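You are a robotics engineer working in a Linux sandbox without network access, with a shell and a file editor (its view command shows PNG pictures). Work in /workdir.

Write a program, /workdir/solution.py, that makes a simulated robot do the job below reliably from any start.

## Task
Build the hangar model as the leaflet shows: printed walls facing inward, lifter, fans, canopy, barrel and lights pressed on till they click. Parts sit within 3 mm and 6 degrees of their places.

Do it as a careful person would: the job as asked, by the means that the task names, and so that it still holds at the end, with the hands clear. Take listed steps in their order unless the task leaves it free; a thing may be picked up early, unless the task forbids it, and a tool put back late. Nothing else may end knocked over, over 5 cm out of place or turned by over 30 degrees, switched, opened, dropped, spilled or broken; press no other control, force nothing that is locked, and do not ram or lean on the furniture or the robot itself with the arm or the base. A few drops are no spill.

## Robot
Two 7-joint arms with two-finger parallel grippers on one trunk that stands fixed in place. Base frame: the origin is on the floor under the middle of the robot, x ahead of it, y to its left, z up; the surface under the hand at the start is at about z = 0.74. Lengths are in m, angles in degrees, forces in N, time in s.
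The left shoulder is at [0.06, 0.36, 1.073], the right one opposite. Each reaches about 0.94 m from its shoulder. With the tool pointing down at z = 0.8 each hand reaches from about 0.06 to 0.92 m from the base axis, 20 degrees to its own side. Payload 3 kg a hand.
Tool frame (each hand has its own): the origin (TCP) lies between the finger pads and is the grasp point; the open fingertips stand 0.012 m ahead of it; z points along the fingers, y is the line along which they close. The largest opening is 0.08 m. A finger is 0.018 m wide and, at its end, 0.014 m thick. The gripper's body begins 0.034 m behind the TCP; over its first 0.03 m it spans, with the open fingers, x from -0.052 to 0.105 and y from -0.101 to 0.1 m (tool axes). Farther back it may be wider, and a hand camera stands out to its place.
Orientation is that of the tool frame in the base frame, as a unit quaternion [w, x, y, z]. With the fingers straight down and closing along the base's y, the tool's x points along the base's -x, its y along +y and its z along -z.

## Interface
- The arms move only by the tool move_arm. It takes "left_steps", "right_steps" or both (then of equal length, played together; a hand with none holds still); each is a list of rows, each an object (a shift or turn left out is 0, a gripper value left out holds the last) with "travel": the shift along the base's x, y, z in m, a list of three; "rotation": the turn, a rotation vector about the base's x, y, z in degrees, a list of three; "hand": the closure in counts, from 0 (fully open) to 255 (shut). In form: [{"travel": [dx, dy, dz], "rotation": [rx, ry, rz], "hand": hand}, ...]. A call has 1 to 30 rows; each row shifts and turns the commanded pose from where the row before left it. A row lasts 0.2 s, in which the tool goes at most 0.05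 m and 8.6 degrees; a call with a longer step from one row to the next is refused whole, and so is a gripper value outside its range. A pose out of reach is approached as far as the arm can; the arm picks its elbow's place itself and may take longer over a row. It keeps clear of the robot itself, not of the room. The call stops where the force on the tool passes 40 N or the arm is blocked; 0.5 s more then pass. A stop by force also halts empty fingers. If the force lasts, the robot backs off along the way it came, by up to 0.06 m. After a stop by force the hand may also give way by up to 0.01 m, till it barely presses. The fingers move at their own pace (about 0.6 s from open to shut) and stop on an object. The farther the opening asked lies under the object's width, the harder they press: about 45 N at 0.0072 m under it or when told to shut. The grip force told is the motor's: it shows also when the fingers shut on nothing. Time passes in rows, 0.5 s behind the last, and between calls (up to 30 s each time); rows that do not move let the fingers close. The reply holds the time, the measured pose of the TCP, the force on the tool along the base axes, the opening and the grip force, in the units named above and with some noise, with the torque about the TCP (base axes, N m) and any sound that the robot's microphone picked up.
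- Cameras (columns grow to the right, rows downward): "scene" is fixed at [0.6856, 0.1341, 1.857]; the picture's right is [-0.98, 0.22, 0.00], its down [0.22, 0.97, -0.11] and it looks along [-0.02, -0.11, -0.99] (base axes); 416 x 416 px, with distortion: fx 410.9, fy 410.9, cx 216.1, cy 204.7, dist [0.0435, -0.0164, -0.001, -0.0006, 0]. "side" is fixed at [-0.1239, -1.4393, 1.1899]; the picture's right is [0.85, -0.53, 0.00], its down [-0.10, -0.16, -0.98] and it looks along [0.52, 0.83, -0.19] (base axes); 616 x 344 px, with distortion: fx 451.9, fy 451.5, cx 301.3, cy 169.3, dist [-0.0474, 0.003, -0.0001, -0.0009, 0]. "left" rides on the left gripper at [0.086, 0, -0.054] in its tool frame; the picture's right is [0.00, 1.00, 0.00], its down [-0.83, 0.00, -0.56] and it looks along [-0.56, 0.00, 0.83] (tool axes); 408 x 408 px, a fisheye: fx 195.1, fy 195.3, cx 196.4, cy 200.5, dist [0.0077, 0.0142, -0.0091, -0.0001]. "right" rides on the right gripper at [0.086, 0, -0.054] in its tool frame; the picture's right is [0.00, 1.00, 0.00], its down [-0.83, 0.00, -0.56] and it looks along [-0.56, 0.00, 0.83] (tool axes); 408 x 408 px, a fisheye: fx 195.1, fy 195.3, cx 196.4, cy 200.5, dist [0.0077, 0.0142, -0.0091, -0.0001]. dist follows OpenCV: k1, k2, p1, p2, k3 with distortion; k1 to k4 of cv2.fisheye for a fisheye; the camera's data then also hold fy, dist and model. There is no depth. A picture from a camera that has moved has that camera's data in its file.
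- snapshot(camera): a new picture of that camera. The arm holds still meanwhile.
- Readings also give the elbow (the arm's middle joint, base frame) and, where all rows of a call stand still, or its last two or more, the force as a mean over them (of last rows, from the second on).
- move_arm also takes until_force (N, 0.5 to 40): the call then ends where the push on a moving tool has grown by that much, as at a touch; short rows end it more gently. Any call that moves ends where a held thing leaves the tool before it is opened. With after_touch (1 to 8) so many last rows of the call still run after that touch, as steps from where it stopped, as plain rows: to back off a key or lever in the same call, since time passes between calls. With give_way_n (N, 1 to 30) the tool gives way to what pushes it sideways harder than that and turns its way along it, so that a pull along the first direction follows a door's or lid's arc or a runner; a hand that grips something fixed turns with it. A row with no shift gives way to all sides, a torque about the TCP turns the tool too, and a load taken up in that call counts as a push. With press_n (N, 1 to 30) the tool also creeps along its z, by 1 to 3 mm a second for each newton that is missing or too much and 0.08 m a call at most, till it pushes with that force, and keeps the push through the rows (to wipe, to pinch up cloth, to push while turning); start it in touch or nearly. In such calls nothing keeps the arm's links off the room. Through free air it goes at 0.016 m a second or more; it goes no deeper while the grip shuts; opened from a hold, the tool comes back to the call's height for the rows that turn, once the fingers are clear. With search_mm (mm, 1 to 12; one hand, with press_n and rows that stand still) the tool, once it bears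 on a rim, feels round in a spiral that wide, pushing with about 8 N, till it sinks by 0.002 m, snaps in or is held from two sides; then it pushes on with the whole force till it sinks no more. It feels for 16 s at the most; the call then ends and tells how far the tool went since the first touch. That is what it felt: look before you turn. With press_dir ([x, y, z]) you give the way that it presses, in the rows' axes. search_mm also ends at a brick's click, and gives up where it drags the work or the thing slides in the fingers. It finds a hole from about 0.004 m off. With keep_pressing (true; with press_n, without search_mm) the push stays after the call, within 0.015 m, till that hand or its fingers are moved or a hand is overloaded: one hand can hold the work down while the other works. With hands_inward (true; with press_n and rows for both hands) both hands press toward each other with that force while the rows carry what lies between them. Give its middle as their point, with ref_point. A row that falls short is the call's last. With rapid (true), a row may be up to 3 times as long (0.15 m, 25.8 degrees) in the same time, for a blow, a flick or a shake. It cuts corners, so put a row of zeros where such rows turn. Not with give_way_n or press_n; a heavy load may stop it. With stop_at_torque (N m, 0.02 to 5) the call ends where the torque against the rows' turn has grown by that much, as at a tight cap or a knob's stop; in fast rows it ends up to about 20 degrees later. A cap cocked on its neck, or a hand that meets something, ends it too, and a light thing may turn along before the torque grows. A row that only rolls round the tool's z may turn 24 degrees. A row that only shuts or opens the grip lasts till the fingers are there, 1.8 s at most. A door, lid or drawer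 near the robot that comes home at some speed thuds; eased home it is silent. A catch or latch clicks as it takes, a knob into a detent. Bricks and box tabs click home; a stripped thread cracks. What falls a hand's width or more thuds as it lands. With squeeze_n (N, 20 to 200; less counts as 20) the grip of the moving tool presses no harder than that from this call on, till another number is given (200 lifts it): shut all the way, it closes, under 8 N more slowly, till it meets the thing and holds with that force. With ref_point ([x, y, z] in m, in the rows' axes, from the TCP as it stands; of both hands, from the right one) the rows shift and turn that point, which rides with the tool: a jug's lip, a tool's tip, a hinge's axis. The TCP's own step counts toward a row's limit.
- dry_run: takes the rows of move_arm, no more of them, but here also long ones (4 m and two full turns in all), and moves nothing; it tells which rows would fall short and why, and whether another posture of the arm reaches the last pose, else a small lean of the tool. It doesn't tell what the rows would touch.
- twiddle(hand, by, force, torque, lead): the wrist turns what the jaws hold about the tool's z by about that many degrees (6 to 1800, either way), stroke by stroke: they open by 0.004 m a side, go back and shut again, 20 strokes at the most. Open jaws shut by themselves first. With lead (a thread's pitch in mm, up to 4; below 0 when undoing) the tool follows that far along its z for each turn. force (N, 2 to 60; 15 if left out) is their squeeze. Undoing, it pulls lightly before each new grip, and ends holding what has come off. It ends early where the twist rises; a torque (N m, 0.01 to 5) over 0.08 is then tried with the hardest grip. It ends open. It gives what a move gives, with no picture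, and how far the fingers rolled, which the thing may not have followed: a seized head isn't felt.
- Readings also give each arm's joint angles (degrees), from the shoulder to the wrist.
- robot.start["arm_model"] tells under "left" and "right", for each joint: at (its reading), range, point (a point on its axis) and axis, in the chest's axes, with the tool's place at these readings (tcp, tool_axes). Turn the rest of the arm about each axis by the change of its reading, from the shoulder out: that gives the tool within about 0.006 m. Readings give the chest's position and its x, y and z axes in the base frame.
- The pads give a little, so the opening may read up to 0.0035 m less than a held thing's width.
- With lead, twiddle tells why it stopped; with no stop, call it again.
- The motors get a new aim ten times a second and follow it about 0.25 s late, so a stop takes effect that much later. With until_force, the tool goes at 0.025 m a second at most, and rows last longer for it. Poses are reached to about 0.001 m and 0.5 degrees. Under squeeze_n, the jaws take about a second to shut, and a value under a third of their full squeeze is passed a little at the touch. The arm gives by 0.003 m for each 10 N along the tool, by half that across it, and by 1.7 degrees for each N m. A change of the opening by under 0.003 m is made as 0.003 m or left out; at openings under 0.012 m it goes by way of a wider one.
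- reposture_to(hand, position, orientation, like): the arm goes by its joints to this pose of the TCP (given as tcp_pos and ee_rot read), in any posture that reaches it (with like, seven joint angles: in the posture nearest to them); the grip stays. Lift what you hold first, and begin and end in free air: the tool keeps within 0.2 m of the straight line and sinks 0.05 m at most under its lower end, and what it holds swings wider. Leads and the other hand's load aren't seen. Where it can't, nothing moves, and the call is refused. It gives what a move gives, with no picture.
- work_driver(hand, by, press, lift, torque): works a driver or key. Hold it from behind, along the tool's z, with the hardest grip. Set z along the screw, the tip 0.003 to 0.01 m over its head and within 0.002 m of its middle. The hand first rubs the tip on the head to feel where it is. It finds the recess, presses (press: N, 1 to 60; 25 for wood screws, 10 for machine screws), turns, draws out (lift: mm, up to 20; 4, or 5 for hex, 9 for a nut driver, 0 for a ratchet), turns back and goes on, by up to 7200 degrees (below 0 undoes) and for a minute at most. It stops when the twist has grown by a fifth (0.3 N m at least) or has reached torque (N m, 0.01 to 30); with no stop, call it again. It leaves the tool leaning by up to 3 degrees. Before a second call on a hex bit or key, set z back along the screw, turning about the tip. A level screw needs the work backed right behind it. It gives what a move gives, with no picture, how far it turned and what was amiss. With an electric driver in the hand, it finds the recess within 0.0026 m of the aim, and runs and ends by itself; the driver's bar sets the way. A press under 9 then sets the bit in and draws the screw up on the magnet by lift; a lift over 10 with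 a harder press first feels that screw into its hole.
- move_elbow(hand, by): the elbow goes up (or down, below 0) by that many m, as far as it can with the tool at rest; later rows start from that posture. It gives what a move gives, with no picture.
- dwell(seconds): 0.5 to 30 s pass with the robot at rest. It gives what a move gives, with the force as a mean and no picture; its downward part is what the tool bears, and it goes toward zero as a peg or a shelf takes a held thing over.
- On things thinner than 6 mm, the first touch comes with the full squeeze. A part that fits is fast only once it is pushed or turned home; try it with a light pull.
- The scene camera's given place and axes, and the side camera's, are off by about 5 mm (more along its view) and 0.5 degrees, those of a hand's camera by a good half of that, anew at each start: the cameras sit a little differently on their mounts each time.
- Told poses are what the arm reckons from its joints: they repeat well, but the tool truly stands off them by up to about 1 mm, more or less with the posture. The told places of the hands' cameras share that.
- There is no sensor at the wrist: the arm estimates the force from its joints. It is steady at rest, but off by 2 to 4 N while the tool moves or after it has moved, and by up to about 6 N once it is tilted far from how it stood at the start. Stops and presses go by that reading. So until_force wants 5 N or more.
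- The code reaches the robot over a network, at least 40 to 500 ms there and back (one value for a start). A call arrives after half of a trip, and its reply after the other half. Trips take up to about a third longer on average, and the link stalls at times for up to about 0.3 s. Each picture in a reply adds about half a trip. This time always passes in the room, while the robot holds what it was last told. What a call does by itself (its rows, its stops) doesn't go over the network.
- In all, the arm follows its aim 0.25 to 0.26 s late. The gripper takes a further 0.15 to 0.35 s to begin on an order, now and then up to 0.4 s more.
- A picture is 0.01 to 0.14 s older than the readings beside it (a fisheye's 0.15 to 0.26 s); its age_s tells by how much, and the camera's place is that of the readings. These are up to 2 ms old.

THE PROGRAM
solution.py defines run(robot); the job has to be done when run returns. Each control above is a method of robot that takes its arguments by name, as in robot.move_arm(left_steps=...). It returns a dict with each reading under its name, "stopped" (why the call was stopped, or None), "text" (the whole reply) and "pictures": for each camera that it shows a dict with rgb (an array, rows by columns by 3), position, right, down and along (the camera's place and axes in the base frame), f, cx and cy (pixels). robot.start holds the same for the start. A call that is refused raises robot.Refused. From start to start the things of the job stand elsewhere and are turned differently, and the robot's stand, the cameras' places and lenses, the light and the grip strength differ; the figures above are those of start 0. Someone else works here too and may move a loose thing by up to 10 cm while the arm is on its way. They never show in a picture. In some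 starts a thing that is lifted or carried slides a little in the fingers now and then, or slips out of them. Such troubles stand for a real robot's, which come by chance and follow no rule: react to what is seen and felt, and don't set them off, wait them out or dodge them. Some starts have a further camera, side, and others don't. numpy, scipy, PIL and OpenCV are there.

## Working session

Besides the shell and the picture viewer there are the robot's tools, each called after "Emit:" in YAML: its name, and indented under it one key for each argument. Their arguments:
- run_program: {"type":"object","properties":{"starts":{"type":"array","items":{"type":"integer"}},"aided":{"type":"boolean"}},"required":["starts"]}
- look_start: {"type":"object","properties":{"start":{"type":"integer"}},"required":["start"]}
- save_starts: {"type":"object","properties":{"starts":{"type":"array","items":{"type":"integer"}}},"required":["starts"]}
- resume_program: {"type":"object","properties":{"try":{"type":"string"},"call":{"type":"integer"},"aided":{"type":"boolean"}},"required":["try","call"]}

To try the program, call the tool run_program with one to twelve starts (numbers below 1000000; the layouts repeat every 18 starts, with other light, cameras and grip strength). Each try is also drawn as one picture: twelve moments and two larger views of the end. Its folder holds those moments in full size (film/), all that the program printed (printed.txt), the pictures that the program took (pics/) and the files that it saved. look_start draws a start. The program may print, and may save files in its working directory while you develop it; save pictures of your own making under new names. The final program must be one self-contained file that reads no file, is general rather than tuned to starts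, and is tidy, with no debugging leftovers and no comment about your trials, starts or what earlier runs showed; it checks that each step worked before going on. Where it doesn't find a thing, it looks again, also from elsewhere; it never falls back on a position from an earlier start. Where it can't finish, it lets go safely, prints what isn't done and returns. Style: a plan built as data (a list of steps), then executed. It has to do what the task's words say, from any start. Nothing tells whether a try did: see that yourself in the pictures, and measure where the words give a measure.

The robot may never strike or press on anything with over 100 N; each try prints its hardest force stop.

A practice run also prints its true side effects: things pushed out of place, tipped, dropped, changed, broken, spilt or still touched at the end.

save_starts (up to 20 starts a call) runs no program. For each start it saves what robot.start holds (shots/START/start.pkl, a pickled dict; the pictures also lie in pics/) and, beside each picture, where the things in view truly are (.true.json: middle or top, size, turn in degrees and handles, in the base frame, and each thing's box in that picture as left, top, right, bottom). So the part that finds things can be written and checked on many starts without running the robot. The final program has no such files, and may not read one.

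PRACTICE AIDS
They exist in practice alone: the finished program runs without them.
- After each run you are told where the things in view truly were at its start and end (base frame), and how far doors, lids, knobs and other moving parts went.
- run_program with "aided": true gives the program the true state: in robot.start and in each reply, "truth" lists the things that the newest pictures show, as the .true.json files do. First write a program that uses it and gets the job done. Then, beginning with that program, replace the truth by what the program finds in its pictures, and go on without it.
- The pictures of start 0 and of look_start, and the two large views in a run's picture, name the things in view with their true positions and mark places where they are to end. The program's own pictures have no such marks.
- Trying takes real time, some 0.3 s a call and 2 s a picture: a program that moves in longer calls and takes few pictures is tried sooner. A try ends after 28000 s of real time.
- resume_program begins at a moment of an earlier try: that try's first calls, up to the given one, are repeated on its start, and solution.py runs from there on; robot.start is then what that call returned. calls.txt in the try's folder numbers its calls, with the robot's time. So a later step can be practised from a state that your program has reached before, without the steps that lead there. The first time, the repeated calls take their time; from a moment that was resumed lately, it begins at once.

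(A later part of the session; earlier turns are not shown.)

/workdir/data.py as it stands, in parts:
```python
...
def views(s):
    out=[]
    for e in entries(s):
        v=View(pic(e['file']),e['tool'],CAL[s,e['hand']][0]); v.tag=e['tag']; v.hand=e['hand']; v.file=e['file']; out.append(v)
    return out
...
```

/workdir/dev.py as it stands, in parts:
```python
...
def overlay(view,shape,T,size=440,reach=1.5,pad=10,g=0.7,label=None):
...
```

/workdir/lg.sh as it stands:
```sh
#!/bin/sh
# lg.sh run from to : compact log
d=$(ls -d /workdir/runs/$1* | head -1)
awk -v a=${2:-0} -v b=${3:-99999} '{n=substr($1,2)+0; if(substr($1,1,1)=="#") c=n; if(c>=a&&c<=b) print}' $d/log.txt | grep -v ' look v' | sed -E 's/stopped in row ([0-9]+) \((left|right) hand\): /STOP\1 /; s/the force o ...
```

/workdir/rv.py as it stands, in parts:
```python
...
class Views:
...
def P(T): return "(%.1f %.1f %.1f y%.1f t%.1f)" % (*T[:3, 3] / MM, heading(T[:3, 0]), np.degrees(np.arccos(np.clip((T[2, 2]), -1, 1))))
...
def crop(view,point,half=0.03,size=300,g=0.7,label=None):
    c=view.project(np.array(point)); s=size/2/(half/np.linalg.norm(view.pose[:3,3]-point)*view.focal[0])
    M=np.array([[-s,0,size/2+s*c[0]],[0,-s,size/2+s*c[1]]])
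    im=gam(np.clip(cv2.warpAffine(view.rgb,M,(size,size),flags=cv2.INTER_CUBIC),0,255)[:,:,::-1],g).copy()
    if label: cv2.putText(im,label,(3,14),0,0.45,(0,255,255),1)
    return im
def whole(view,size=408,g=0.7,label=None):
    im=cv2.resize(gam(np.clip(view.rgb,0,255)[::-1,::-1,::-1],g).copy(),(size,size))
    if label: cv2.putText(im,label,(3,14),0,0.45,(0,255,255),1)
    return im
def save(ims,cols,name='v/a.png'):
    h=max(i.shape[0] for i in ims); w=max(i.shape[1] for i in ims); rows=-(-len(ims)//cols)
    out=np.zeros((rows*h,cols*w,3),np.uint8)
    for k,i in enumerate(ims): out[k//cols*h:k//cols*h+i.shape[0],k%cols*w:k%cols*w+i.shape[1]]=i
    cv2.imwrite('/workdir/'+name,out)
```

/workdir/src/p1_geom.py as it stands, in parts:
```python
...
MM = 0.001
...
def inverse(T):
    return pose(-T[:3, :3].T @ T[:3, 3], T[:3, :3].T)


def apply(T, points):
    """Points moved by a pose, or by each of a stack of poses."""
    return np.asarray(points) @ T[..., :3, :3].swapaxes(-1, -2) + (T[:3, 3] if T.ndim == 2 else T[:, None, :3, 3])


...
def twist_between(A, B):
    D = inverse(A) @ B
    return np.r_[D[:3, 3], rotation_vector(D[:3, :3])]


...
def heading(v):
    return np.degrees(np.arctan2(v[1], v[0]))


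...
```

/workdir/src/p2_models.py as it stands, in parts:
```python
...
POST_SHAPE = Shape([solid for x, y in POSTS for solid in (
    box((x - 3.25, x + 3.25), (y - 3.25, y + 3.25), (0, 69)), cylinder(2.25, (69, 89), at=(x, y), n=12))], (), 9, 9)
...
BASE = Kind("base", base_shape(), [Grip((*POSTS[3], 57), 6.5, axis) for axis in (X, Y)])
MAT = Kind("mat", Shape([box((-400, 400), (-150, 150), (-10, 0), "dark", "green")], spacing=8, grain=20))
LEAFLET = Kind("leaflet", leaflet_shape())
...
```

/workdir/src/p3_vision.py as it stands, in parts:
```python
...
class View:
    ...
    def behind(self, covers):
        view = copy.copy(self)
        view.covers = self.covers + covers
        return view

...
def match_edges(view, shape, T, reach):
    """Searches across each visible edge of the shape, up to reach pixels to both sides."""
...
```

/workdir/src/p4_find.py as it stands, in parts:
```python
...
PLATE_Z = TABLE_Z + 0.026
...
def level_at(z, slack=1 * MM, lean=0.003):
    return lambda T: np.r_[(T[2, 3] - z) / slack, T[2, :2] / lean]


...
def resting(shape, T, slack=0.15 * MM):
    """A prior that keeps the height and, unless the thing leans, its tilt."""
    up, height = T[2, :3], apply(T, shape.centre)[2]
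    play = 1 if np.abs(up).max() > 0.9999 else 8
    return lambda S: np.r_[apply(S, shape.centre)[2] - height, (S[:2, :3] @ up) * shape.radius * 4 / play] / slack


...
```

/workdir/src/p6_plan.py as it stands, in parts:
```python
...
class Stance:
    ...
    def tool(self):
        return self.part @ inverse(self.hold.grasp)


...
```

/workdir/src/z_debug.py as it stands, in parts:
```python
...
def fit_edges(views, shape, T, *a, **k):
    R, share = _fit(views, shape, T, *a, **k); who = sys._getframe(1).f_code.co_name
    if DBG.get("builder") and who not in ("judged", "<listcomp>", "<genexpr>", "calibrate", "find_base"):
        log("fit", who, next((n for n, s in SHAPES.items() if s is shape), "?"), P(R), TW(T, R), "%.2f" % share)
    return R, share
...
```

View /workdir/v/a.png

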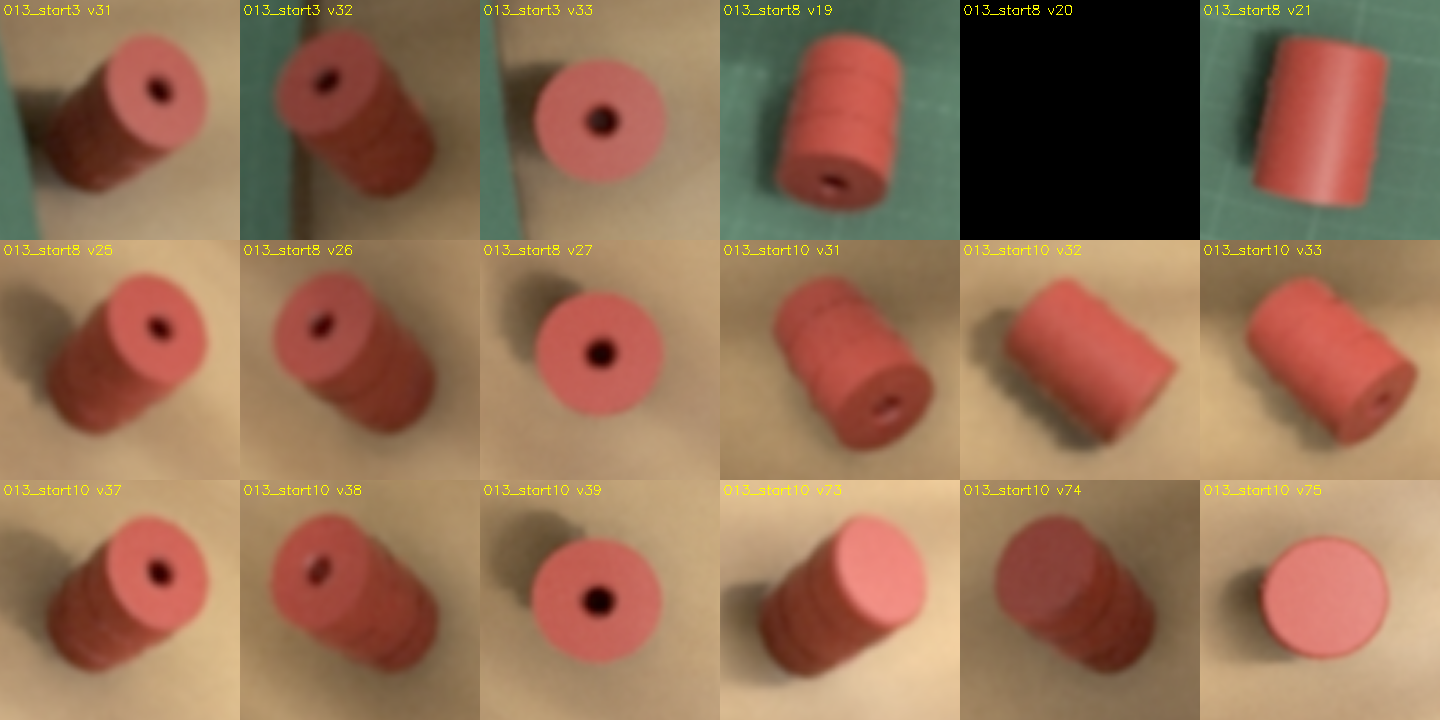

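```bash
cd /workdir && cat > t20.py <<'E'
exec(open('rv.py').read())
V=Views('013_start8')
ims=[whole(V[k],300,label=str(k)) for k in (19,20,21,36,37,38)]
V=Views('013_start10')
ims+=[whole(V[k],300,label=str(k)) for k in (46,48,49,50,76,77)]
save(ims,6)
for d in sorted(glob.glob('runs/013_*')):
    if not os.path.exists(d+'/views.pkl'): continue
    V=Views(os.path.basename(d)); m=np.array([V[k].rgb[100:300,100:300].mean() for k in range(len(V))]); sh=np.array([cv2.Laplacian(V[k].rgb[...,1],cv2.CV_32F).std() for k in range(len(V))])
    print(d,len(V),np.percentile(m,[0,5,50,95,100]).round(),np.percentile(sh,[0,5,50,95,100]).round(1))
E
python3 t20.py; ./lg.sh 013_start8 44 53; ./lg.sh 013_start10 152 170 | grep -v sight_load; ./lg.sh 013_start10 225 233
```

```text
runs/013_start10 92 [ 67.  73. 102. 123. 143.] [4.4 4.6 6.1 7.7 8.1]
runs/013_start11 68 [ 40.  69.  90. 120. 131.] [3.6 4.  5.2 8.6 9.6]
runs/013_start13 76 [ 47.  64.  86. 106. 127.] [2.5 3.6 6.5 8.  8.7]
runs/013_start14 88 [ 54.  67.  96. 133. 139.] [4.7 5.2 6.8 8.7 9.6]
runs/013_start17 72 [ 66.  70.  91. 123. 147.] [ 5.5  6.2  7.6  9.9 11.7]
runs/013_start3 109 [ 59.  66.  82. 109. 122.] [2.7 3.2 4.2 5.1 5.3]
runs/013_start4 141 [ 51.  59.  78.  94. 113.] [2.8 3.4 4.2 6.  7.8]
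runs/013_start5 115 [ 52.  61.  91. 117. 134.] [2.9 4.6 6.5 7.7 8.4]
runs/013_start8 101 [ 47.  55.  84. 110. 124.] [ 3.2  3.9  5.9  9.7 10.8]
#44 . r 15 [-233.71 44.52 71.3 ] -> [ 389.5 -340.5 1003. ] F [-0.1, 0.5, 0.6] op79.9 
#44 find_missing [v1 v3 v5 v6 v7 v8]
#44 fit find_mat mat (662.9 10.1 750.0 y-90.0 t0.0) [3.38 2.24 -0.02 | -0.00 -0.00 -0.03] 0.70
#44 PARTS 
 mat(662.9 10.1 750.0 y-90.0 t0.0) 
 base(663.0 9.5 765.7 y-90.0 t0.0) 
 leaflet(834.7 49.5 740.0 y-90.0 t0.0) 
 holder(697.7 284.8 750.1 y89.9 t0.0) 
 window wall(749.7 284.7 756.1 y-90.1 t0.0) 
 pipe wall(697.7 284.8 756.1 y-90.1 t0.0) 
 door wall(645.7 284.8 756.2 y-90.1 t0.0) 
 rail(735.7 -265.3 750.1 y-90.0 t0.0) 
 lifter(518.6 -221.0 750.3 y98.2 t0.0) 
 pillar(741.8 362.8 750.1 y-9.1 t0.0) 
 pillar(824.6 299.9 740.1 y86.1 t0.0) 
 pillar(518.2 287.0 750.0 y-107.3 t0.0) 
 pillar(494.2 353.5 750.9 y106.7 t90.0) 
 barrel(659.6 -236.5 760.9 y-178.8 t90.0) 
 canopy(509.5 -26.1 747.6 y130.3 t29.8) 
 light(560.4 -341.1 750.0 y-26.6 t0.0) 
 light(627.9 -387.1 749.9 y157.1 t0.0) 
 fan(591.8 -140.5 750.0 y-51.1 t0.0) 
 fan(825.8 -341.4 740.0 y-76.1 t0.0)
#44 STEP 0 barrel(-50, 20, 0) clock 83
#44 study barrel(659.6 -236.5 760.9 y-178.8 t90.0)
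#45 . r 4 [0. 0. 0.] hand=0 -> [ 389.5 -340.5 1003. ] F [0.0, 0.5, 0.7] op79.9 
#46 . r 27 [ 261.58 118.73 -185.58] -> [ 650.9 -221.7 817.4] F [0.7, 0.5, -0.1] op79.9 
#48 . r 11 [160.54 4.7 0. ] -> [ 811.8 -217.2 818.1] F [0.0, 0.6, 0.1] op79.9 
#50 . r 9 [-80.2 -2.59 0. ] -> [ 731.1 -220.4 818. ] F [0.1, 0.5, -0.6] op79.9 
#51 locate barrel(659.6 -236.5 760.9 y-178.8 t90.0) [v19 v20 v21] 0.04
#51 = True 40.0s
#51 plan barrel(659.7 -237.0 760.9 y-176.8 t90.0) (683.0 59.5 765.7 y-90.0 t0.0) next_transfer
#53 = T7.3 right(639.6 -237.6 766.5 y-178.2 t20.0) c1.4 op38 > right(384.2 -101.0 765.0 y-135.0 t50.0) c1.8 op38 False 1.8s
#53 pick barrel(659.7 -237.0 760.9 y-176.8 t90.0) right(639.6 -237.6 766.5 y-178.2 t20.0) c1.4 op38
#152 . r 5 [ 0. 0. 11.75] -> [678.6 -36.3 800.6] F [0.7, 1.1, -3.2] op21.3 
#152 TROUBLE the barrel doesn't go home
#152 free_hands
#152 set_down right(412.9 -159.1 761.7 y-149.6 t0.0) c0.3 op38
#153 . r 20 [-271.14 -112.28 -23.63] -> [ 407.9 -148.6 777. ] F [0.0, 1.4, -2.7] op21.3 
#155 . r 15 [ 0. 0. -22.19] uf=6 -> [ 408.2 -148.5 755.1] F [-0.3, 1.4, -0.9] op21.3 
#155 let_go right 0.0375
#156 . r 4 [0. 0. 0.] hand=135 -> [ 408.2 -148.5 754.9] F [-0.3, 1.3, 0.4] op37.2 
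#157 . r 7 [ 0. 0. 48.] -> [ 407.6 -148.4 802.3] F [-0.8, 0.0, -3.9] op37.2 
#157 look_at_base
#158 . r 17 [251.11 108.19 122.81] -> [659.3 -40.6 925.1] F [-0.5, 0.2, -3.3] op37.2 
#159 study barrel(409.3 -147.8 739.5 y29.8 t1.0)
#160 . r 4 [0. 0. 0.] hand=0 -> [659.4 -40.6 925.1] F [-0.5, 0.1, -3.2] op80.1 
#161 . r 22 [-264.83 -5.23 -120.36] -> [394.2 -46.5 804.5] F [0.9, 1.3, -1.2] op80.1 
#163 . r 11 [ 89.1 -149.21 0. ] -> [ 483.4 -195.1 804.3] F [0.3, -0.7, -1.3] op80.1 
#165 . r 9 [ -0.38 101.35 0. ] -> [482.8 -93.9 804.7] F [0.1, 0.2, -2.3] op80.1 
#166 locate barrel(409.3 -147.8 739.5 y29.8 t1.0) [v48 v49 v50] 0.04
#166 = False 0.3s
#166 locate barrel(409.3 -147.8 739.5 y29.8 t1.0) [v48 v49 v50] 0.16
#166 = False 0.8s
#166 TROUBLE the barrel isn't where it was
#166 free_hands
#166 look_at_base
#167 . r 15 [177.37 52.51 119.63] -> [660.5 -41. 924.1] F [-1.0, -0.5, -2.1] op80.1 
#168 search
#169 . l 4 [0. 0. 0.] hand=0 -> [ 391.5 339.8 1002.9] F [0.6, -0.2, -0.7] op80.1 
#170 . r 20 [-274.03 -287.64 77.49] -> [ 386.7 -328.7 1001.3] F [1.0, 0.6, -1.4] op80.1 ELBOW[-0.0311, -0.503, 1.352] 
#225 locate barrel(414.0 -468.4 740.0 y170.3 t0.0) [v73 v74 v75] 0.04
#225 = True 0.7s
#225 plan barrel(414.3 -468.6 739.9 y128.7 t0.0) (683.8 -39.6 765.1 y-90.1 t0.1) next_transfer
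#227 = T1.1 right(414.3 -468.6 761.4 y158.7 t0.0) c0.3 op38 > right(683.8 -39.6 786.6 y-90.1 t0.1) c0.8 op38 True 0.1s
#227 pick barrel(414.3 -468.6 739.9 y128.7 t0.0) right(414.3 -468.6 761.4 y158.7 t0.0) c0.3 op38
#228 . r 4 [0. 0. 0.] hand=135 -> [ 494.7 -487.6 805.4] F [-1.1, 0.4, -2.3] op38.1 
#229 . r 9 [-83.09 28.84 -5.1 ] -> [ 411.6 -458.2 800.3] F [-0.2, 0.2, -0.5] op38.1 
#230 fit resting_pose barrel (413.4 -467.9 739.9 y-23.1 t0.0) [-1.05 0.30 -0.03 | 0.00 -0.00 -1.78] 0.72
#231 . r 8 [ -0.87 0.66 -37.03] uf=10 -> [ 411. -459.1 781.3] F [1.3, 0.9, -2.6] op38.1 STOP6 force
#231 TROUBLE the fingers met something
#231 free_hands
#232 . r 6 [ 0. 0. 24.85] -> [ 411.3 -458.7 806.3] F [0.2, 0.5, -2.9] op38.1 
#232 look_at_base
#233 . r 23 [249.83 416.17 119.64] -> [660.1 -42.3 925.4] F [-0.4, 1.1, -3.6] op38.1 
```

View /workdir/v/a.png

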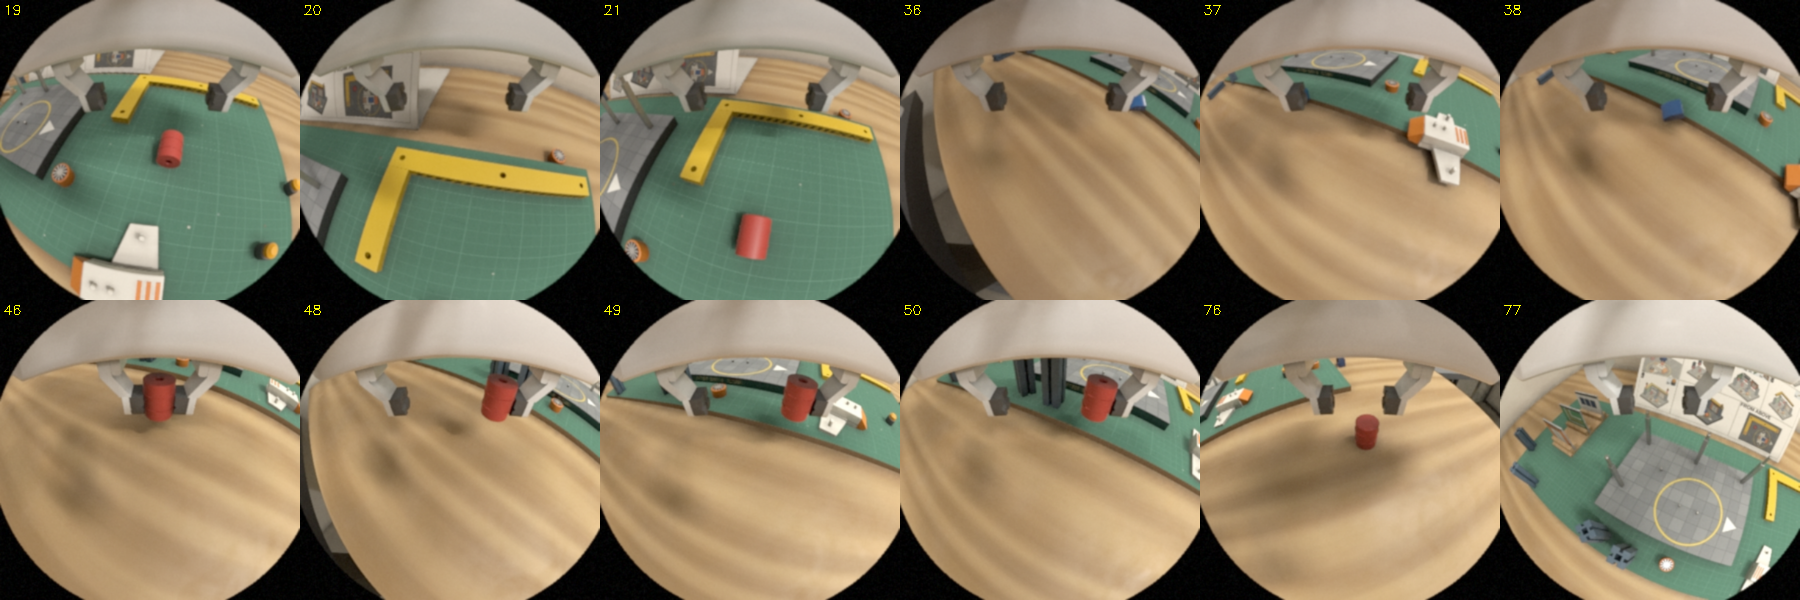

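```bash
cd /workdir && ls runs/013_start8 | head -30; sed -n 94,99p runs/013_start8/calls.txt | cut -c1-400; grep -h search_mm runs/013_*/log.txt | sed -E 's/.*op[0-9.]+//' | cut -c1-150| sort | uniq -c; ./lg.sh 013_start4 118 150 | grep -v sight_load
```

```text
calls.txt
end.pkl
film
film.png
log.txt
pics
printed.txt
solution.py
state0_44.pkl
trouble122.pkl
trouble138.pkl
trouble303.pkl
trouble371.pkl
views.pkl
94 206.5 s move_arm
95 208.7 s move_arm
96 226.0 s move_arm
97 227.8 s move_arm
98 233.0 s move_arm
99 234.7 s move_arm
     49    
      2    stopped in row 10 (left hand): it sank and bears again, or is held from two sides; the commanded pose is now t
      8    stopped in row 10 (left hand): the force on the tool passed its limit at 40 N (the readings are from after the
     13    stopped in row 10 (right hand): it sank and bears again, or is held from two sides; the commanded pose is now 
      1    stopped in row 10 (right hand): the force on the tool passed its limit at 40 N (the readings are from after th
      1    stopped in row 9 (left hand): the force on the tool passed its limit at 40 N (the readings are from after the 
      4   snap stopped in row 10 (right hand): it sank and bears again, or is held from two sides; the commanded pose is now 
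#118 . r 6 [ 0. 0. 25.] -> [ 528.7 -260. 795.6] F [-0.5, 0.5, -3.3] op31.3 
#118 fit lifter(27, -24, 0) right(638.8 -76.3 786.5 y-90.0 t0.1) c1.1 op48
#119 . r 14 [107.66 183.2 34.37] -> [636.8 -76.2 829.7] F [-1.4, -0.6, -2.1] op31.3 
#120 . r 4 [ 0. 0. -15.09] uf=12 -> [636.2 -76.3 814.4] F [-0.9, -0.6, -0.6] op31.3 
#121 fit sight base (663.0 -40.0 765.7 y-90.0 t0.1) [-0.33 0.19 -0.25 | -0.02 0.16 0.03] 0.61
#122 . r 5 [ 0.46 0.31 -14.96] -> [637.2 -76.3 800. ] F [-0.4, 0.5, -0.8] op31.3 
#123 fit sight base (662.8 -40.1 765.8 y-90.0 t0.1) [0.05 -0.20 0.14 | 0.05 0.04 -0.03] 0.60
#124 . r 3 [ 1.91 -0.27 -1.41] -> [639.6 -76.6 798.7] F [-1.0, 0.5, -2.4] op31.3 
#125 . r 3 [-0.34 0.02 -1.11] -> [639.5 -76.5 797.6] F [0.0, 0.1, -1.6] op31.3 
#126 . r 3 [-0.23 -0.04 -0.71] -> [638.9 -76.9 796.8] F [-1.0, 0.0, -1.1] op31.3 
#127 . r 3 [ 0.13 0.2 -0.61] -> [639.1 -76.5 796.1] F [-0.6, 0.3, -1.5] op31.3 
#128 . r 18 [ 0. 0. -17.04] uf=8 -> [639.2 -76.2 792.1] F [0.6, -0.2, 0.0] op31.3 STOP10 force
#129 . r 30 [ 0. 0. -29.03] uf=30 -> [639.3 -76.3 791.6] F [-1.5, -0.9, 1.7] op31.3 STOP17 force
#130 . r 5 [ 0. 0. 12.46] -> [638.9 -76.3 803.2] F [-1.4, 0.3, -2.8] op31.3 
#131 . r 3 [-1.65 -0.16 -3. ] -> [637.4 -76.1 800.2] F [-0.7, -0.5, -2.1] op31.3 
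#132 fit sight base (663.2 -39.8 765.7 y-89.9 t0.0) [-0.32 0.41 -0.08 | 0.02 -0.05 0.06] 0.59
#133 . r 3 [ 2.15 -0.49 -1.81] -> [639.8 -77. 798.3] F [-1.4, -0.7, -0.7] op31.3 
#134 . r 3 [-0.17 0.29 -0.91] -> [639.8 -77. 797.3] F [-0.7, -0.1, -1.0] op31.3 
#135 . r 3 [-0.15 0.25 -0.61] -> [638.6 -76.9 797.3] F [-0.5, -0.5, -1.6] op31.3 
#136 . r 3 [ 0.57 0.19 -1.31] -> [639.6 -76.3 795.7] F [-0.2, 0.6, -2.1] op31.3 
#137 . r 3 [-0.03 -0.17 -0.31] -> [639.5 -76.2 795.7] F [-0.3, 0.5, -2.0] op31.3 
#138 . r 17 [ 0. 0. -16.71] uf=8 -> [639.5 -76.2 792.2] F [-0.6, 1.0, -0.9] op31.3 STOP7 force
#139 . r 30 [ 0. 0. -29.03] uf=30 -> [639.6 -76.3 791.8] F [-0.5, 0.0, 0.6] op31.3 STOP15 force
#140 . r 5 [ 0. 0. 12.19] -> [639.5 -76.4 803.2] F [1.1, 0.7, -2.1] op31.3 
#141 . r 3 [-1.95 0.19 -3. ] -> [638.1 -76.2 800.3] F [-1.4, -0.3, -2.7] op31.3 
#142 fit sight base (663.2 -39.8 765.7 y-89.8 t0.1) [0.06 -0.01 0.01 | -0.03 0.03 0.08] 0.61
#143 . r 3 [ 1.37 -0.33 -1.77] -> [639. -76.3 798.2] F [-2.0, 0.0, 0.5] op31.3 
#144 . r 3 [ 0.33 -0.16 -0.67] -> [639.1 -76.3 798.2] F [-2.1, 0.0, 0.6] op31.3 
#145 . r 3 [ 0.22 -0.14 -1.37] -> [639.8 -76.9 796.6] F [-0.1, -0.7, -0.4] op31.3 
#146 . r 3 [-0.2 0.22 -0.47] -> [639.5 -77.1 796. ] F [-0.6, -0.5, -0.7] op31.3 
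#147 . r 3 [-0.02 0.34 -0.47] -> [639.4 -77.1 796. ] F [-0.5, -0.5, -0.8] op31.3 
#148 . r 17 [ 0. 0. -16.96] uf=8 -> [639.5 -76.4 792.1] F [-0.5, -0.2, 0.1] op31.3 STOP8 force
#149 . r 30 [ 0. 0. -29.03] uf=30 -> [639.4 -76.4 791.3] F [-1.0, -1.2, 1.8] op31.3 STOP15 force
#150 . r 5 [ 0. 0. 12.74] -> [639.3 -76.1 803.3] F [-0.6, -0.5, -1.7] op31.3 
#150 TROUBLE the lifter doesn't go home
#150 free_hands
```

```bash
cd /workdir && for s in 4 5 11 14 17 13; do echo "== $s"; ./lg.sh 013_start$s 0 9999 | grep -E " fit [a-z]+\(|uf=8|uf=30|uf=35|search_mm|TROUBLE" | sed -E 's/^#([0-9]+) \. [lr] [0-9]+ \[[^]]*\]/\1/; s/F \[[^]]*\]//; s/press_n=10 search_mm=3/S/; s/ STOP[0-9]+ force//; s/ +/ /g; s/c[0-9.]+ op[0-9]+//' | awk '{ if ($2=="fit"||$2=="TROUBLE") printf "\n%s\n   ", $0; else {gsub(/op[0-9.]+/,""); gsub(/->/,""); gsub(/uf=/,""); $1=""; printf "%s;", $0} }' | tr -s ' ' | grep -v '^ *$'; done
```

```text
== 4
#87 fit barrel(-50, 20, 0) right(682.9 9.6 786.9 y-89.9 t0.0) 
 8 [683.2 8.1 793.2]; 30 [683.5 9.2 787.2] snap;
#118 fit lifter(27, -24, 0) right(638.8 -76.3 786.5 y-90.0 t0.1) 
 8 [639.2 -76.2 792.1]; 30 [639.3 -76.3 791.6]; 8 [639.5 -76.2 792.2]; 30 [639.6 -76.3 791.8]; 8 [639.5 -76.4 792.1]; 30 [639.4 -76.4 791.3];
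#150 TROUBLE the lifter doesn't go home
#175 fit lifter(27, -24, 0) right(639.4 -76.5 785.7 y-89.9 t0.1) 
 8 [639.2 -75.9 792.9]; 30 [639.4 -76. 792.4]; 8 [639.4 -76.4 792.7]; 30 [639.4 -76.4 791.9]; 8 [639.5 -75.8 792.9]; 30 [639.5 -75.8 792.3];
#202 TROUBLE the lifter doesn't go home
#227 fit lifter(27, -24, 0) right(639.9 -76.2 785.6 y-89.8 t0.1) 
 8 [639.4 -76.4 792.3]; 30 [639.6 -76.6 791.5]; 8 [639.6 -76.7 792.2]; 30 [639.6 -76.6 791.4]; 8 [639.7 -76. 792.3]; 30 [639.8 -76. 791.7];
#257 TROUBLE the lifter doesn't go home
#282 fit lifter(27, -24, 0) right(640.2 -76.3 785.6 y-89.9 t0.1) 
 8 [639.8 -75.2 791.8]; 30 [640. -75.2 791. ]; 8 [640.1 -75.6 790.9]; 30 [640.2 -75.3 790.7]; 8 [640.1 -75.1 791.7]; 30 [640.2 -75.1 791.2];
#313 TROUBLE the lifter doesn't go home
#338 fit lifter(27, -24, 0) right(640.2 -76.0 785.5 y-89.8 t0.0) 
 8 [640.1 -75.5 792.3]; 30 [640.2 -75.7 791.8]; 8 [640.6 -75.7 791.9]; 30 [640.7 -75.7 791.9]; 8 [640.6 -75.3 792.6]; 30 [640.7 -75.4 791.5];
#366 TROUBLE the lifter doesn't go home
#391 fit lifter(27, -24, 0) right(641.0 -75.5 789.5 y-89.8 t0.1) 
 8 [640.2 -74.8 795.8]; S [638.2 -77.6 792.4]; 8 [638.1 -77.4 792.4]; 30 [638.4 -77.7 790.3]; 35 [640.2 -77.5 804.7];
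#429 fit fan(9.5, 16.2, 4.5) right(680.4 -48.8 785.6 y0.1 t0.0) 
#434 TROUBLE the fan has shifted in the fingers
#460 fit fan(9.5, 16.2, 4.5) right(679.2 -50.1 785.2 y0.5 t0.2) 
 8 [678.3 -50.9 790.8]; S [678.4 -50.8 787.5] snap STOP10 sank; 8 [678.4 -50.8 787.4]; 30 [679.4 -50.3 784.5];
#517 fit fan(9.5, -64.2, 4.5) right(598.0 -51.1 786.1 y-164.5 t0.1) 
 8 [598.1 -50.4 790.7] snap; S [597.8 -50.3 787. ] snap STOP10 sank; 8 [597.9 -50.3 786.9]; 30 [597.9 -50.1 786.6];
#548 fit canopy(30.6, -24, 19.7) right(638.5 -72.7 802.7 y-89.5 t10.0) 
 8 [639.1 -73.8 809.9]; S [638.3 -74.9 807.9] STOP10 sank; 8 [638.6 -74.9 807.8]; 30 [638.7 -74.4 803.8] snap;
== 5
#112 fit barrel(-50, 20, 0) left(782.9 60.3 787.0 y90.1 t0.0) 
 8 [783.1 59.8 796. ]; S [782.5 57.8 792.3] STOP10 sank; 8 [782.6 57.8 792.3]; 30 [783. 57.1 787.8] snap;
#144 fit lifter(27, -24, 0) right(738.7 -26.0 790.7 y-90.1 t0.1) 
 8 [739. -24.1 795.9]; 30 [739.4 -24.3 794.6]; 8 [739.5 -24.3 795.3]; 30 [739.7 -24.1 794.8]; 8 [739.4 -23.4 795.7]; 30 [739.7 -23.6 795. ];
#175 TROUBLE the lifter doesn't go home
#204 fit lifter(27, -24, 0) right(739.7 -27.9 790.0 y-90.0 t10.0) 
 8 [739.7 -27.2 795.8]; 30 [739.9 -27.2 795.7]; 8 [739.5 -28.2 796. ]; 30 [739.9 -28.5 790.9]; 35 [740.1 -28.2 804.6];
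#246 fit fan(9.5, 16.2, 4.5) right(776.0 0.1 787.1 y-165.0 t20.1) 
 8 [778.1 0. 789.3] snap; 30 [778.9 0.9 786.2] snap;
#269 TROUBLE the fan doesn't sit in its place
#278 TROUBLE the fan isn't where it was
#299 fit fan(9.5, 16.2, 4.5) right(777.2 0.3 787.2 y-165.0 t19.9) 
#308 TROUBLE the right arm: it fell short
#309 TROUBLE the right arm: it fell short
#337 fit fan(9.5, 16.2, 4.5) right(777.5 0.2 787.1 y-164.9 t19.9) 
#346 TROUBLE the right arm: it fell short
#347 TROUBLE the right arm: it fell short
#375 fit fan(9.5, 16.2, 4.5) right(777.2 0.5 787.1 y-164.9 t19.9) 
#383 TROUBLE the right arm: it fell short
#410 fit fan(9.5, 16.2, 4.5) right(777.5 0.6 787.1 y-164.9 t19.9) 
#419 TROUBLE the right arm: it fell short
#420 TROUBLE the right arm: it fell short
== 11
#82 fit barrel(-50, 20, 0) right(682.6 10.7 787.2 y-89.6 t0.1) 
 8 [683.3 9.3 793.2]; 30 [683.5 9.4 787.7] snap;
#115 fit lifter(27, -24, 0) left(639.6 -76.0 790.8 y90.4 t0.1) 
 8 [638.8 -74.9 796.2]; S [639.3 -75.7 793.8] STOP10 sank; 8 [639.3 -75.7 793.8]; 30 [639.6 -76.6 791.2]; 35 [640.7 -76.2 804.5];
#154 fit fan(9.5, 16.2, 4.5) right(679.3 -49.1 785.3 y0.1 t0.0) 
 8 [682.3 -49.8 794.5]; S [682.1 -49.9 787.5] snap STOP10 sank; 8 [682.1 -49.9 787.6]; 30 [682.3 -49.8 787.3];
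#190 fit fan(9.5, -64.2, 4.5) right(599.6 -50.3 786.5 y-164.6 t0.1) 
 8 [599.5 -49. 790.7]; 30 [599.7 -48.8 787.9] snap;
#222 fit canopy(30.6, -24, 19.7) right(639.9 -69.4 800.1 y-179.4 t0.1) 
 8 [640.7 -70. 807. ]; S [641.5 -69.8 806.8] snap STOP10 sank; 8 [641.5 -69.8 806.8]; S [641.3 -72. 803.5] STOP10 sank; 8 [641.3 -72. 803.6]; 30 [641.5 -71.4 800.9] snap;
== 14
#82 fit barrel(-50, 20, 0) right(682.9 -39.8 787.1 y-90.0 t0.1) 
 8 [682.8 -40.2 792.5]; 30 [683. -40.4 787.7] snap;
#111 fit lifter(27, -24, 0) right(638.6 -125.9 786.6 y-89.9 t0.1) 
 8 [ 639. -124.3 792.4]; S [ 638.7 -126.5 791.7] STOP10 sank; 8 [ 638.7 -126.5 791.7]; 30 [ 638.7 -125.6 787. ] snap;
#145 fit fan(9.5, 16.2, 4.5) right(679.1 -99.2 785.8 y-0.0 t0.1) 
 8 [680.3 -99.5 787. ] snap; 30 [680.6 -99.4 786.6];
#222 fit fan(9.5, -64.2, 4.5) right(598.6 -99.6 786.3 y-165.1 t0.1) 
 8 [598.3 -99.2 787.6] snap; 30 [598.3 -99.1 787.2];
#254 fit canopy(30.6, -24, 19.7) right(638.8 -120.5 802.1 y180.0 t0.1) 
 8 [ 639.7 -120.1 807.2]; S [ 640.1 -120.4 806.7] STOP10 sank; 8 [ 640. -120.4 806.8]; S [ 639.8 -122. 806.5] STOP10 sank; 8 [ 639.8 -122. 806.5]; 30 [ 640. -122. 806.9]; 8 [ 639.9 -119.9 807.2]; S [ 638. -122.1 806.2] STOP10 sank; 8 [ 638. -122.1 806.2]; 30 [ 638.3 -122.1 806.2]; 8 [ 638. -120.6 807. ]; S [ 637. -122.7 806.4] STOP10 sank; 8 [ 637. -122.7 806.4]; 30 [ 637.2 -122.7 806.4];
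#293 TROUBLE the canopy doesn't go home
#318 fit canopy(30.6, -24, 19.7) right(636.7 -122.8 802.5 y-90.4 t10.0) 
 8 [ 636.5 -122.6 808.5]; S [ 636.4 -124.4 807.9] STOP10 sank; 8 [ 636.4 -124.4 807.9]; S [ 636. -123.4 806.5] STOP10 sank; 8 [ 636. -123.5 806.5]; 30 [ 636.2 -123.7 803.3] snap;
== 17
#83 fit barrel(-50, 20, 0) right(682.1 61.1 787.0 y-89.8 t0.0) 
 8 [682.2 61.2 793.4]; 30 [682.2 61.3 787.8] snap;
#114 fit lifter(27, -24, 0) right(638.4 -25.1 786.6 y-89.8 t0.1) 
 8 [638.3 -24.8 792.8]; 30 [638.4 -25. 792.3]; 8 [638.6 -25.1 792.4]; 30 [638.6 -25.5 787.6]; 35 [639.7 -25.2 804.3] snap;
#153 fit fan(9.5, 16.2, 4.5) right(678.6 1.9 786.2 y0.2 t0.1) 
 8 [679.4 1.5 786.9] snap; 30 [679.3 1.7 786.5];
#185 fit fan(9.5, -64.2, 4.5) right(598.4 1.4 786.3 y-164.8 t0.1) 
 8 [597.6 1.8 794.3]; S [597.5 1.5 790.1] STOP10 sank; 8 [597.5 1.6 790.1]; 30 [597.1 1.7 786.4] snap;
#241 fit canopy(30.6, -24, 19.7) right(638.4 -21.1 802.7 y-89.7 t10.1) 
 8 [638.9 -20.5 808.9]; S [638.8 -21.1 808.3] STOP10 sank; 8 [638.8 -21.1 808.3]; S [638.1 -23. 807.7] STOP10 sank; 8 [638.1 -23. 807.7]; S [637.8 -23. 807. ] STOP10 sank; 8 [637.8 -22.9 807. ]; 30 [638. -22.3 803.9] snap;
== 13
#85 fit barrel(-50, 20, 0) left(783.1 61.4 788.1 y90.0 t0.2) 
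 8 [783.4 59.2 793.6]; 30 [783.6 59. 787.5] snap;
#109 TROUBLE the lifter isn't where it was
#126 TROUBLE the lifter isn't where it was
#147 TROUBLE the lifter isn't where it was
#165 TROUBLE the lifter isn't where it was
#182 TROUBLE the lifter isn't where it was
#203 TROUBLE the lifter isn't where it was
#224 TROUBLE the lifter isn't where it was
#245 TROUBLE the lifter isn't where it was
```

```bash
cd /workdir && cat > t21.py <<'E'
exec(open('rv.py').read())
import sys
for r in sys.argv[1:]:
    V=Views(r); res={}
    for k in range(len(V)):
        d=V.raw[k]
        built=[(kd,T) for kd,T,b in d['things'] if b]
        if not built: continue
        B=[T for kd,T,b in d['things'] if kd is BASE][0]
        if np.linalg.norm(d['pose'][:3,3]-B[:3,3])>0.26: continue
        v=V[k]
        cov=[(kd.shape,T) for kd,T,b in d['things'] if kd not in (BASE,MAT,LEAFLET)]
        if v.held: cov.append((v.held[0].shape,v.tool@v.held[1]))
        B2,sh=fit_edges([v.behind(cov)],BASE.shape,B,level_at(PLATE_Z,1*MM,.002))
        if sh<.45: continue
        for j,(kd,T) in enumerate(built):
            T0=B2@inverse(B)@T
            c=[(s,S) for s,S in cov if S is not T]+[(POST_SHAPE,B2)]
            m=match_edges(v.behind(c),kd.shape,T0,2)
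            if not m or m.lengths.sum()<60: continue
            T1,s=fit_edges([v.behind(c)],kd.shape,T0,resting(kd.shape,T0,0.02*MM))
            L=inverse(B2)@T1
            if s>.4: res.setdefault((j,kd.name),[]).append(np.r_[L[:3,3]/MM,heading(L[:3,0]),s])
    print(r)
    for k,a in res.items(): print('  ',k,len(a),np.median(a,0).round(2),np.std(a,0)[:2].round(2))
E
python3 t21.py 013_start4 013_start5 013_start11 013_start14 013_start17 '012*'
```

```text
013_start4
   (0, 'barrel') 6 [-49.83  19.52  -0.    -1.26   0.72] [0.28 0.54]
   (0, 'lifter') 19 [ 26.9  -24.34  -0.     0.67   0.51] [1.44 0.76]
   (1, 'barrel') 11 [ -49.69   20.8    -0.   -166.21    0.68] [0.67 0.73]
   (2, 'fan') 1 [ 10.46  18.61   4.5  -89.71   0.48] [0. 0.]
   (3, 'fan') 3 [  7.35  18.16   4.5  -95.44   0.45] [0.32 0.7 ]
013_start5
   (0, 'barrel') 2 [-51.77  20.44  -0.     2.     0.83] [0.85 0.42]
   (0, 'lifter') 28 [ 26.52 -23.18   0.    -0.05   0.64] [1.29 0.34]
   (1, 'barrel') 22 [-51.32  21.02   0.     1.96   0.79] [0.6  0.88]
013_start11
   (0, 'barrel') 4 [ -50.73   20.07    0.   -173.93    0.74] [0.24 0.53]
   (0, 'lifter') 14 [ 27.09 -24.    -0.     0.11   0.62] [1.1  0.43]
   (1, 'barrel') 10 [ -50.05   19.96   -0.   -175.17    0.73] [0.29 0.55]
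   (2, 'fan') 7 [  9.85  18.67   4.5  -89.32   0.48] [4.48 1.03]
   (3, 'fan') 7 [  9.53 -64.67   4.5  -76.44   0.65] [0.42 0.62]
013_start14
   (0, 'barrel') 2 [-50.39  20.89  -0.     3.57   0.82] [0.15 0.08]
   (0, 'lifter') 15 [ 26.98 -24.3   -0.     0.11   0.69] [0.23 0.3 ]
   (1, 'barrel') 9 [-50.09  20.12  -0.   154.91   0.81] [0.23 0.34]
   (2, 'fan') 10 [  9.46 -64.82   4.5  104.97   0.67] [ 0.35 32.86]
   (3, 'fan') 4 [  9.5   17.39   4.5  -84.05   0.49] [0.11 0.65]
013_start17
   (0, 'lifter') 17 [ 26.78 -23.94   0.     0.04   0.66] [0.59 0.56]
   (1, 'barrel') 7 [-50.45  20.41  -0.   177.54   0.82] [0.55 0.18]
   (2, 'fan') 9 [  8.78  17.6    4.5  -87.41   0.55] [0.78 0.49]
   (3, 'fan') 4 [  9.24 -65.59   4.5  -81.04   0.48] [0.21 0.21]
012*
   (0, 'lifter') 4 [ 27.15 -24.13  -0.     0.18   0.73] [0.41 0.08]
   (1, 'pillar') 4 [-95.47  60.16   0.    89.32   0.61] [0.25 0.09]
   (2, 'pillar') 4 [-95.15  12.43  -0.    90.14   0.77] [ 0.18 47.66]
   (3, 'pillar') 6 [-0.65 60.05 -0.   90.64  0.72] [77.73 45.17]
   (4, 'canopy') 2 [ 31.01 -23.97  19.7   -0.96   0.76] [0.08 0.05]
   (5, 'barrel') 2 [ -50.08   19.92   -0.   -176.07    0.83] [0.06 0.07]
   (6, 'fan') 2 [ 10.16  16.45   4.5  104.23   0.44] [2.38 1.06]
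   (7, 'fan') 4 [  9.36 -24.93   4.5  103.01   0.53] [ 1.04 41.44]
   (4, 'pillar') 6 [ 0.27 59.94  0.   90.42  0.72] [77.28 44.82]
   (5, 'canopy') 2 [ 32.06 -23.74  19.7    0.29   0.83] [0.08 0.01]
   (6, 'barrel') 2 [-49.9   19.94  -0.     0.05   0.84] [0.11 0.04]
   (8, 'fan') 4 [ 10.81 -23.41   4.5  105.38   0.49] [ 1.02 42.28]
   (0, 'window wall') 7 [-47.02  59.62   0.    -0.22   0.79] [0.54 0.17]
   (1, 'lifter') 2 [ 27.6  -24.1   -0.    -0.41   0.68] [0.   0.02]
   (5, 'pillar') 6 [ 0.14 59.93 -0.   89.38  0.74] [77.39 45.  ]
   (6, 'canopy') 2 [ 31.99 -24.38  19.7    0.15   0.77] [0.1  0.13]
   (7, 'barrel') 2 [-50.05  19.73   0.    -1.06   0.79] [0.01 0.02]
   (9, 'fan') 4 [ 10.41 -24.04   4.5  109.33   0.49] [ 1.99 40.99]
   (1, 'pipe wall') 6 [-94.33  12.38  -0.    89.94   0.79] [0.21 0.15]
   (2, 'lifter') 2 [ 27.04 -24.1    0.    -0.04   0.64] [0.03 0.05]
   (6, 'pillar') 11 [94.34 60.57 -0.   88.86  0.78] [74.44 36.96]
   (7, 'canopy') 2 [ 31.67 -23.91  19.7    0.56   0.69] [0.09 0.15]
   (8, 'barrel') 2 [-51.05  19.98   0.   176.8    0.79] [0.1  0.06]
   (10, 'fan') 3 [  9.45  17.01   4.5  107.71   0.44] [ 1.3  38.97]
   (3, 'lifter') 2 [ 26.95 -24.02   0.    -0.05   0.71] [0.05 0.01]
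   (8, 'canopy') 2 [ 31.64 -24.1   19.7    0.31   0.67] [0.18 0.12]
   (11, 'fan') 3 [  7.62  17.51   4.5  101.54   0.44] [ 1.37 39.26]
   (2, 'door wall') 8 [47.42 60.55 -0.   -0.45  0.62] [0.2  0.56]
   (3, 'rail') 7 [-0.95 12.88 70.    0.23  0.78] [0.45 0.52]
   (4, 'lifter') 8 [ 27.26 -24.18   0.    -0.1    0.7 ] [0.33 0.05]
   (7, 'pillar') 5 [-95.38 -35.08  -0.    88.71   0.74] [0.25 0.25]
   (8, 'pillar') 7 [-0.47 60.91 -0.   94.31  0.65] [0.71 0.47]
   (9, 'canopy') 7 [ 31.14 -24.08  19.7   -0.36   0.82] [0.48 0.32]
   (10, 'barrel') 6 [ -50.55   20.08   -0.   -175.53    0.77] [0.53 0.26]
   (12, 'fan') 7 [ 10.    17.4    4.5  103.55   0.45] [ 1.17 38.2 ]
   (13, 'fan') 3 [  9.98 -64.65   4.5  108.63   0.67] [0.48 0.41]
   (11, 'light') 1 [ 94.53  60.06  80.   -74.44   0.61] [0. 0.]
```

```bash
cd /workdir && cat > t22.py <<'E'
exec(open('rv.py').read())
import sys
def inhand(v):
    kd,g=v.held
    cov=[(k.shape,T) for k,T,b in v.things if k not in (BASE,MAT,LEAFLET)]
    spread=np.array([0.3 * MM, 0.2 * MM, 0.5 * MM, 0.002, 0.02, 0.002])
    T,s=fit_edges([v.behind(cov)],kd.shape,v.tool@g,lambda T: twist_between(v.tool, T @ inverse(g)) / spread)
    B=[T for k,T,b in v.things if k is BASE][0]
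    vb=v.behind(cov+[(kd.shape,T)])
    B,sb=fit_edges([vb],BASE.shape,B,level_at(PLATE_Z,1*MM,.002))
    return T,s,B,sb,v.behind(cov),vb
if __name__=='__main__':
    ims=[]
    for a in sys.argv[1:]:
        r,c=a.split(':'); V=Views(r); k=[i for i in range(len(V)) if V.raw[i]['call']==int(c)][0]; v=V[k]
        T,s,B,sb,vp,vb=inhand(v)
        print(a,P(inverse(B)@T),s,sb,P(v.tool))
        ims+=[crop(v,apply(T,v.held[0].shape.centre),v.held[0].shape.radius*1.1,480),overlay(vp,v.held[0].shape,T,480,label=a),overlay(vb,BASE.shape,B,480)]
    save(ims,3)
E
python3 t22.py 013_start4:123 013_start5:149
```

```text
013_start4:123 (26.7 -25.9 12.9 y0.0 t0.2) 0.5179763834258859 0.5990905913830543 (637.2 -76.3 800.0 y-90.0 t178.9)
013_start5:149 (27.8 -22.6 13.4 y0.2 t0.4) 0.6422037262064132 0.738981482730749 (740.6 -25.2 804.0 y-89.5 t178.2)
```

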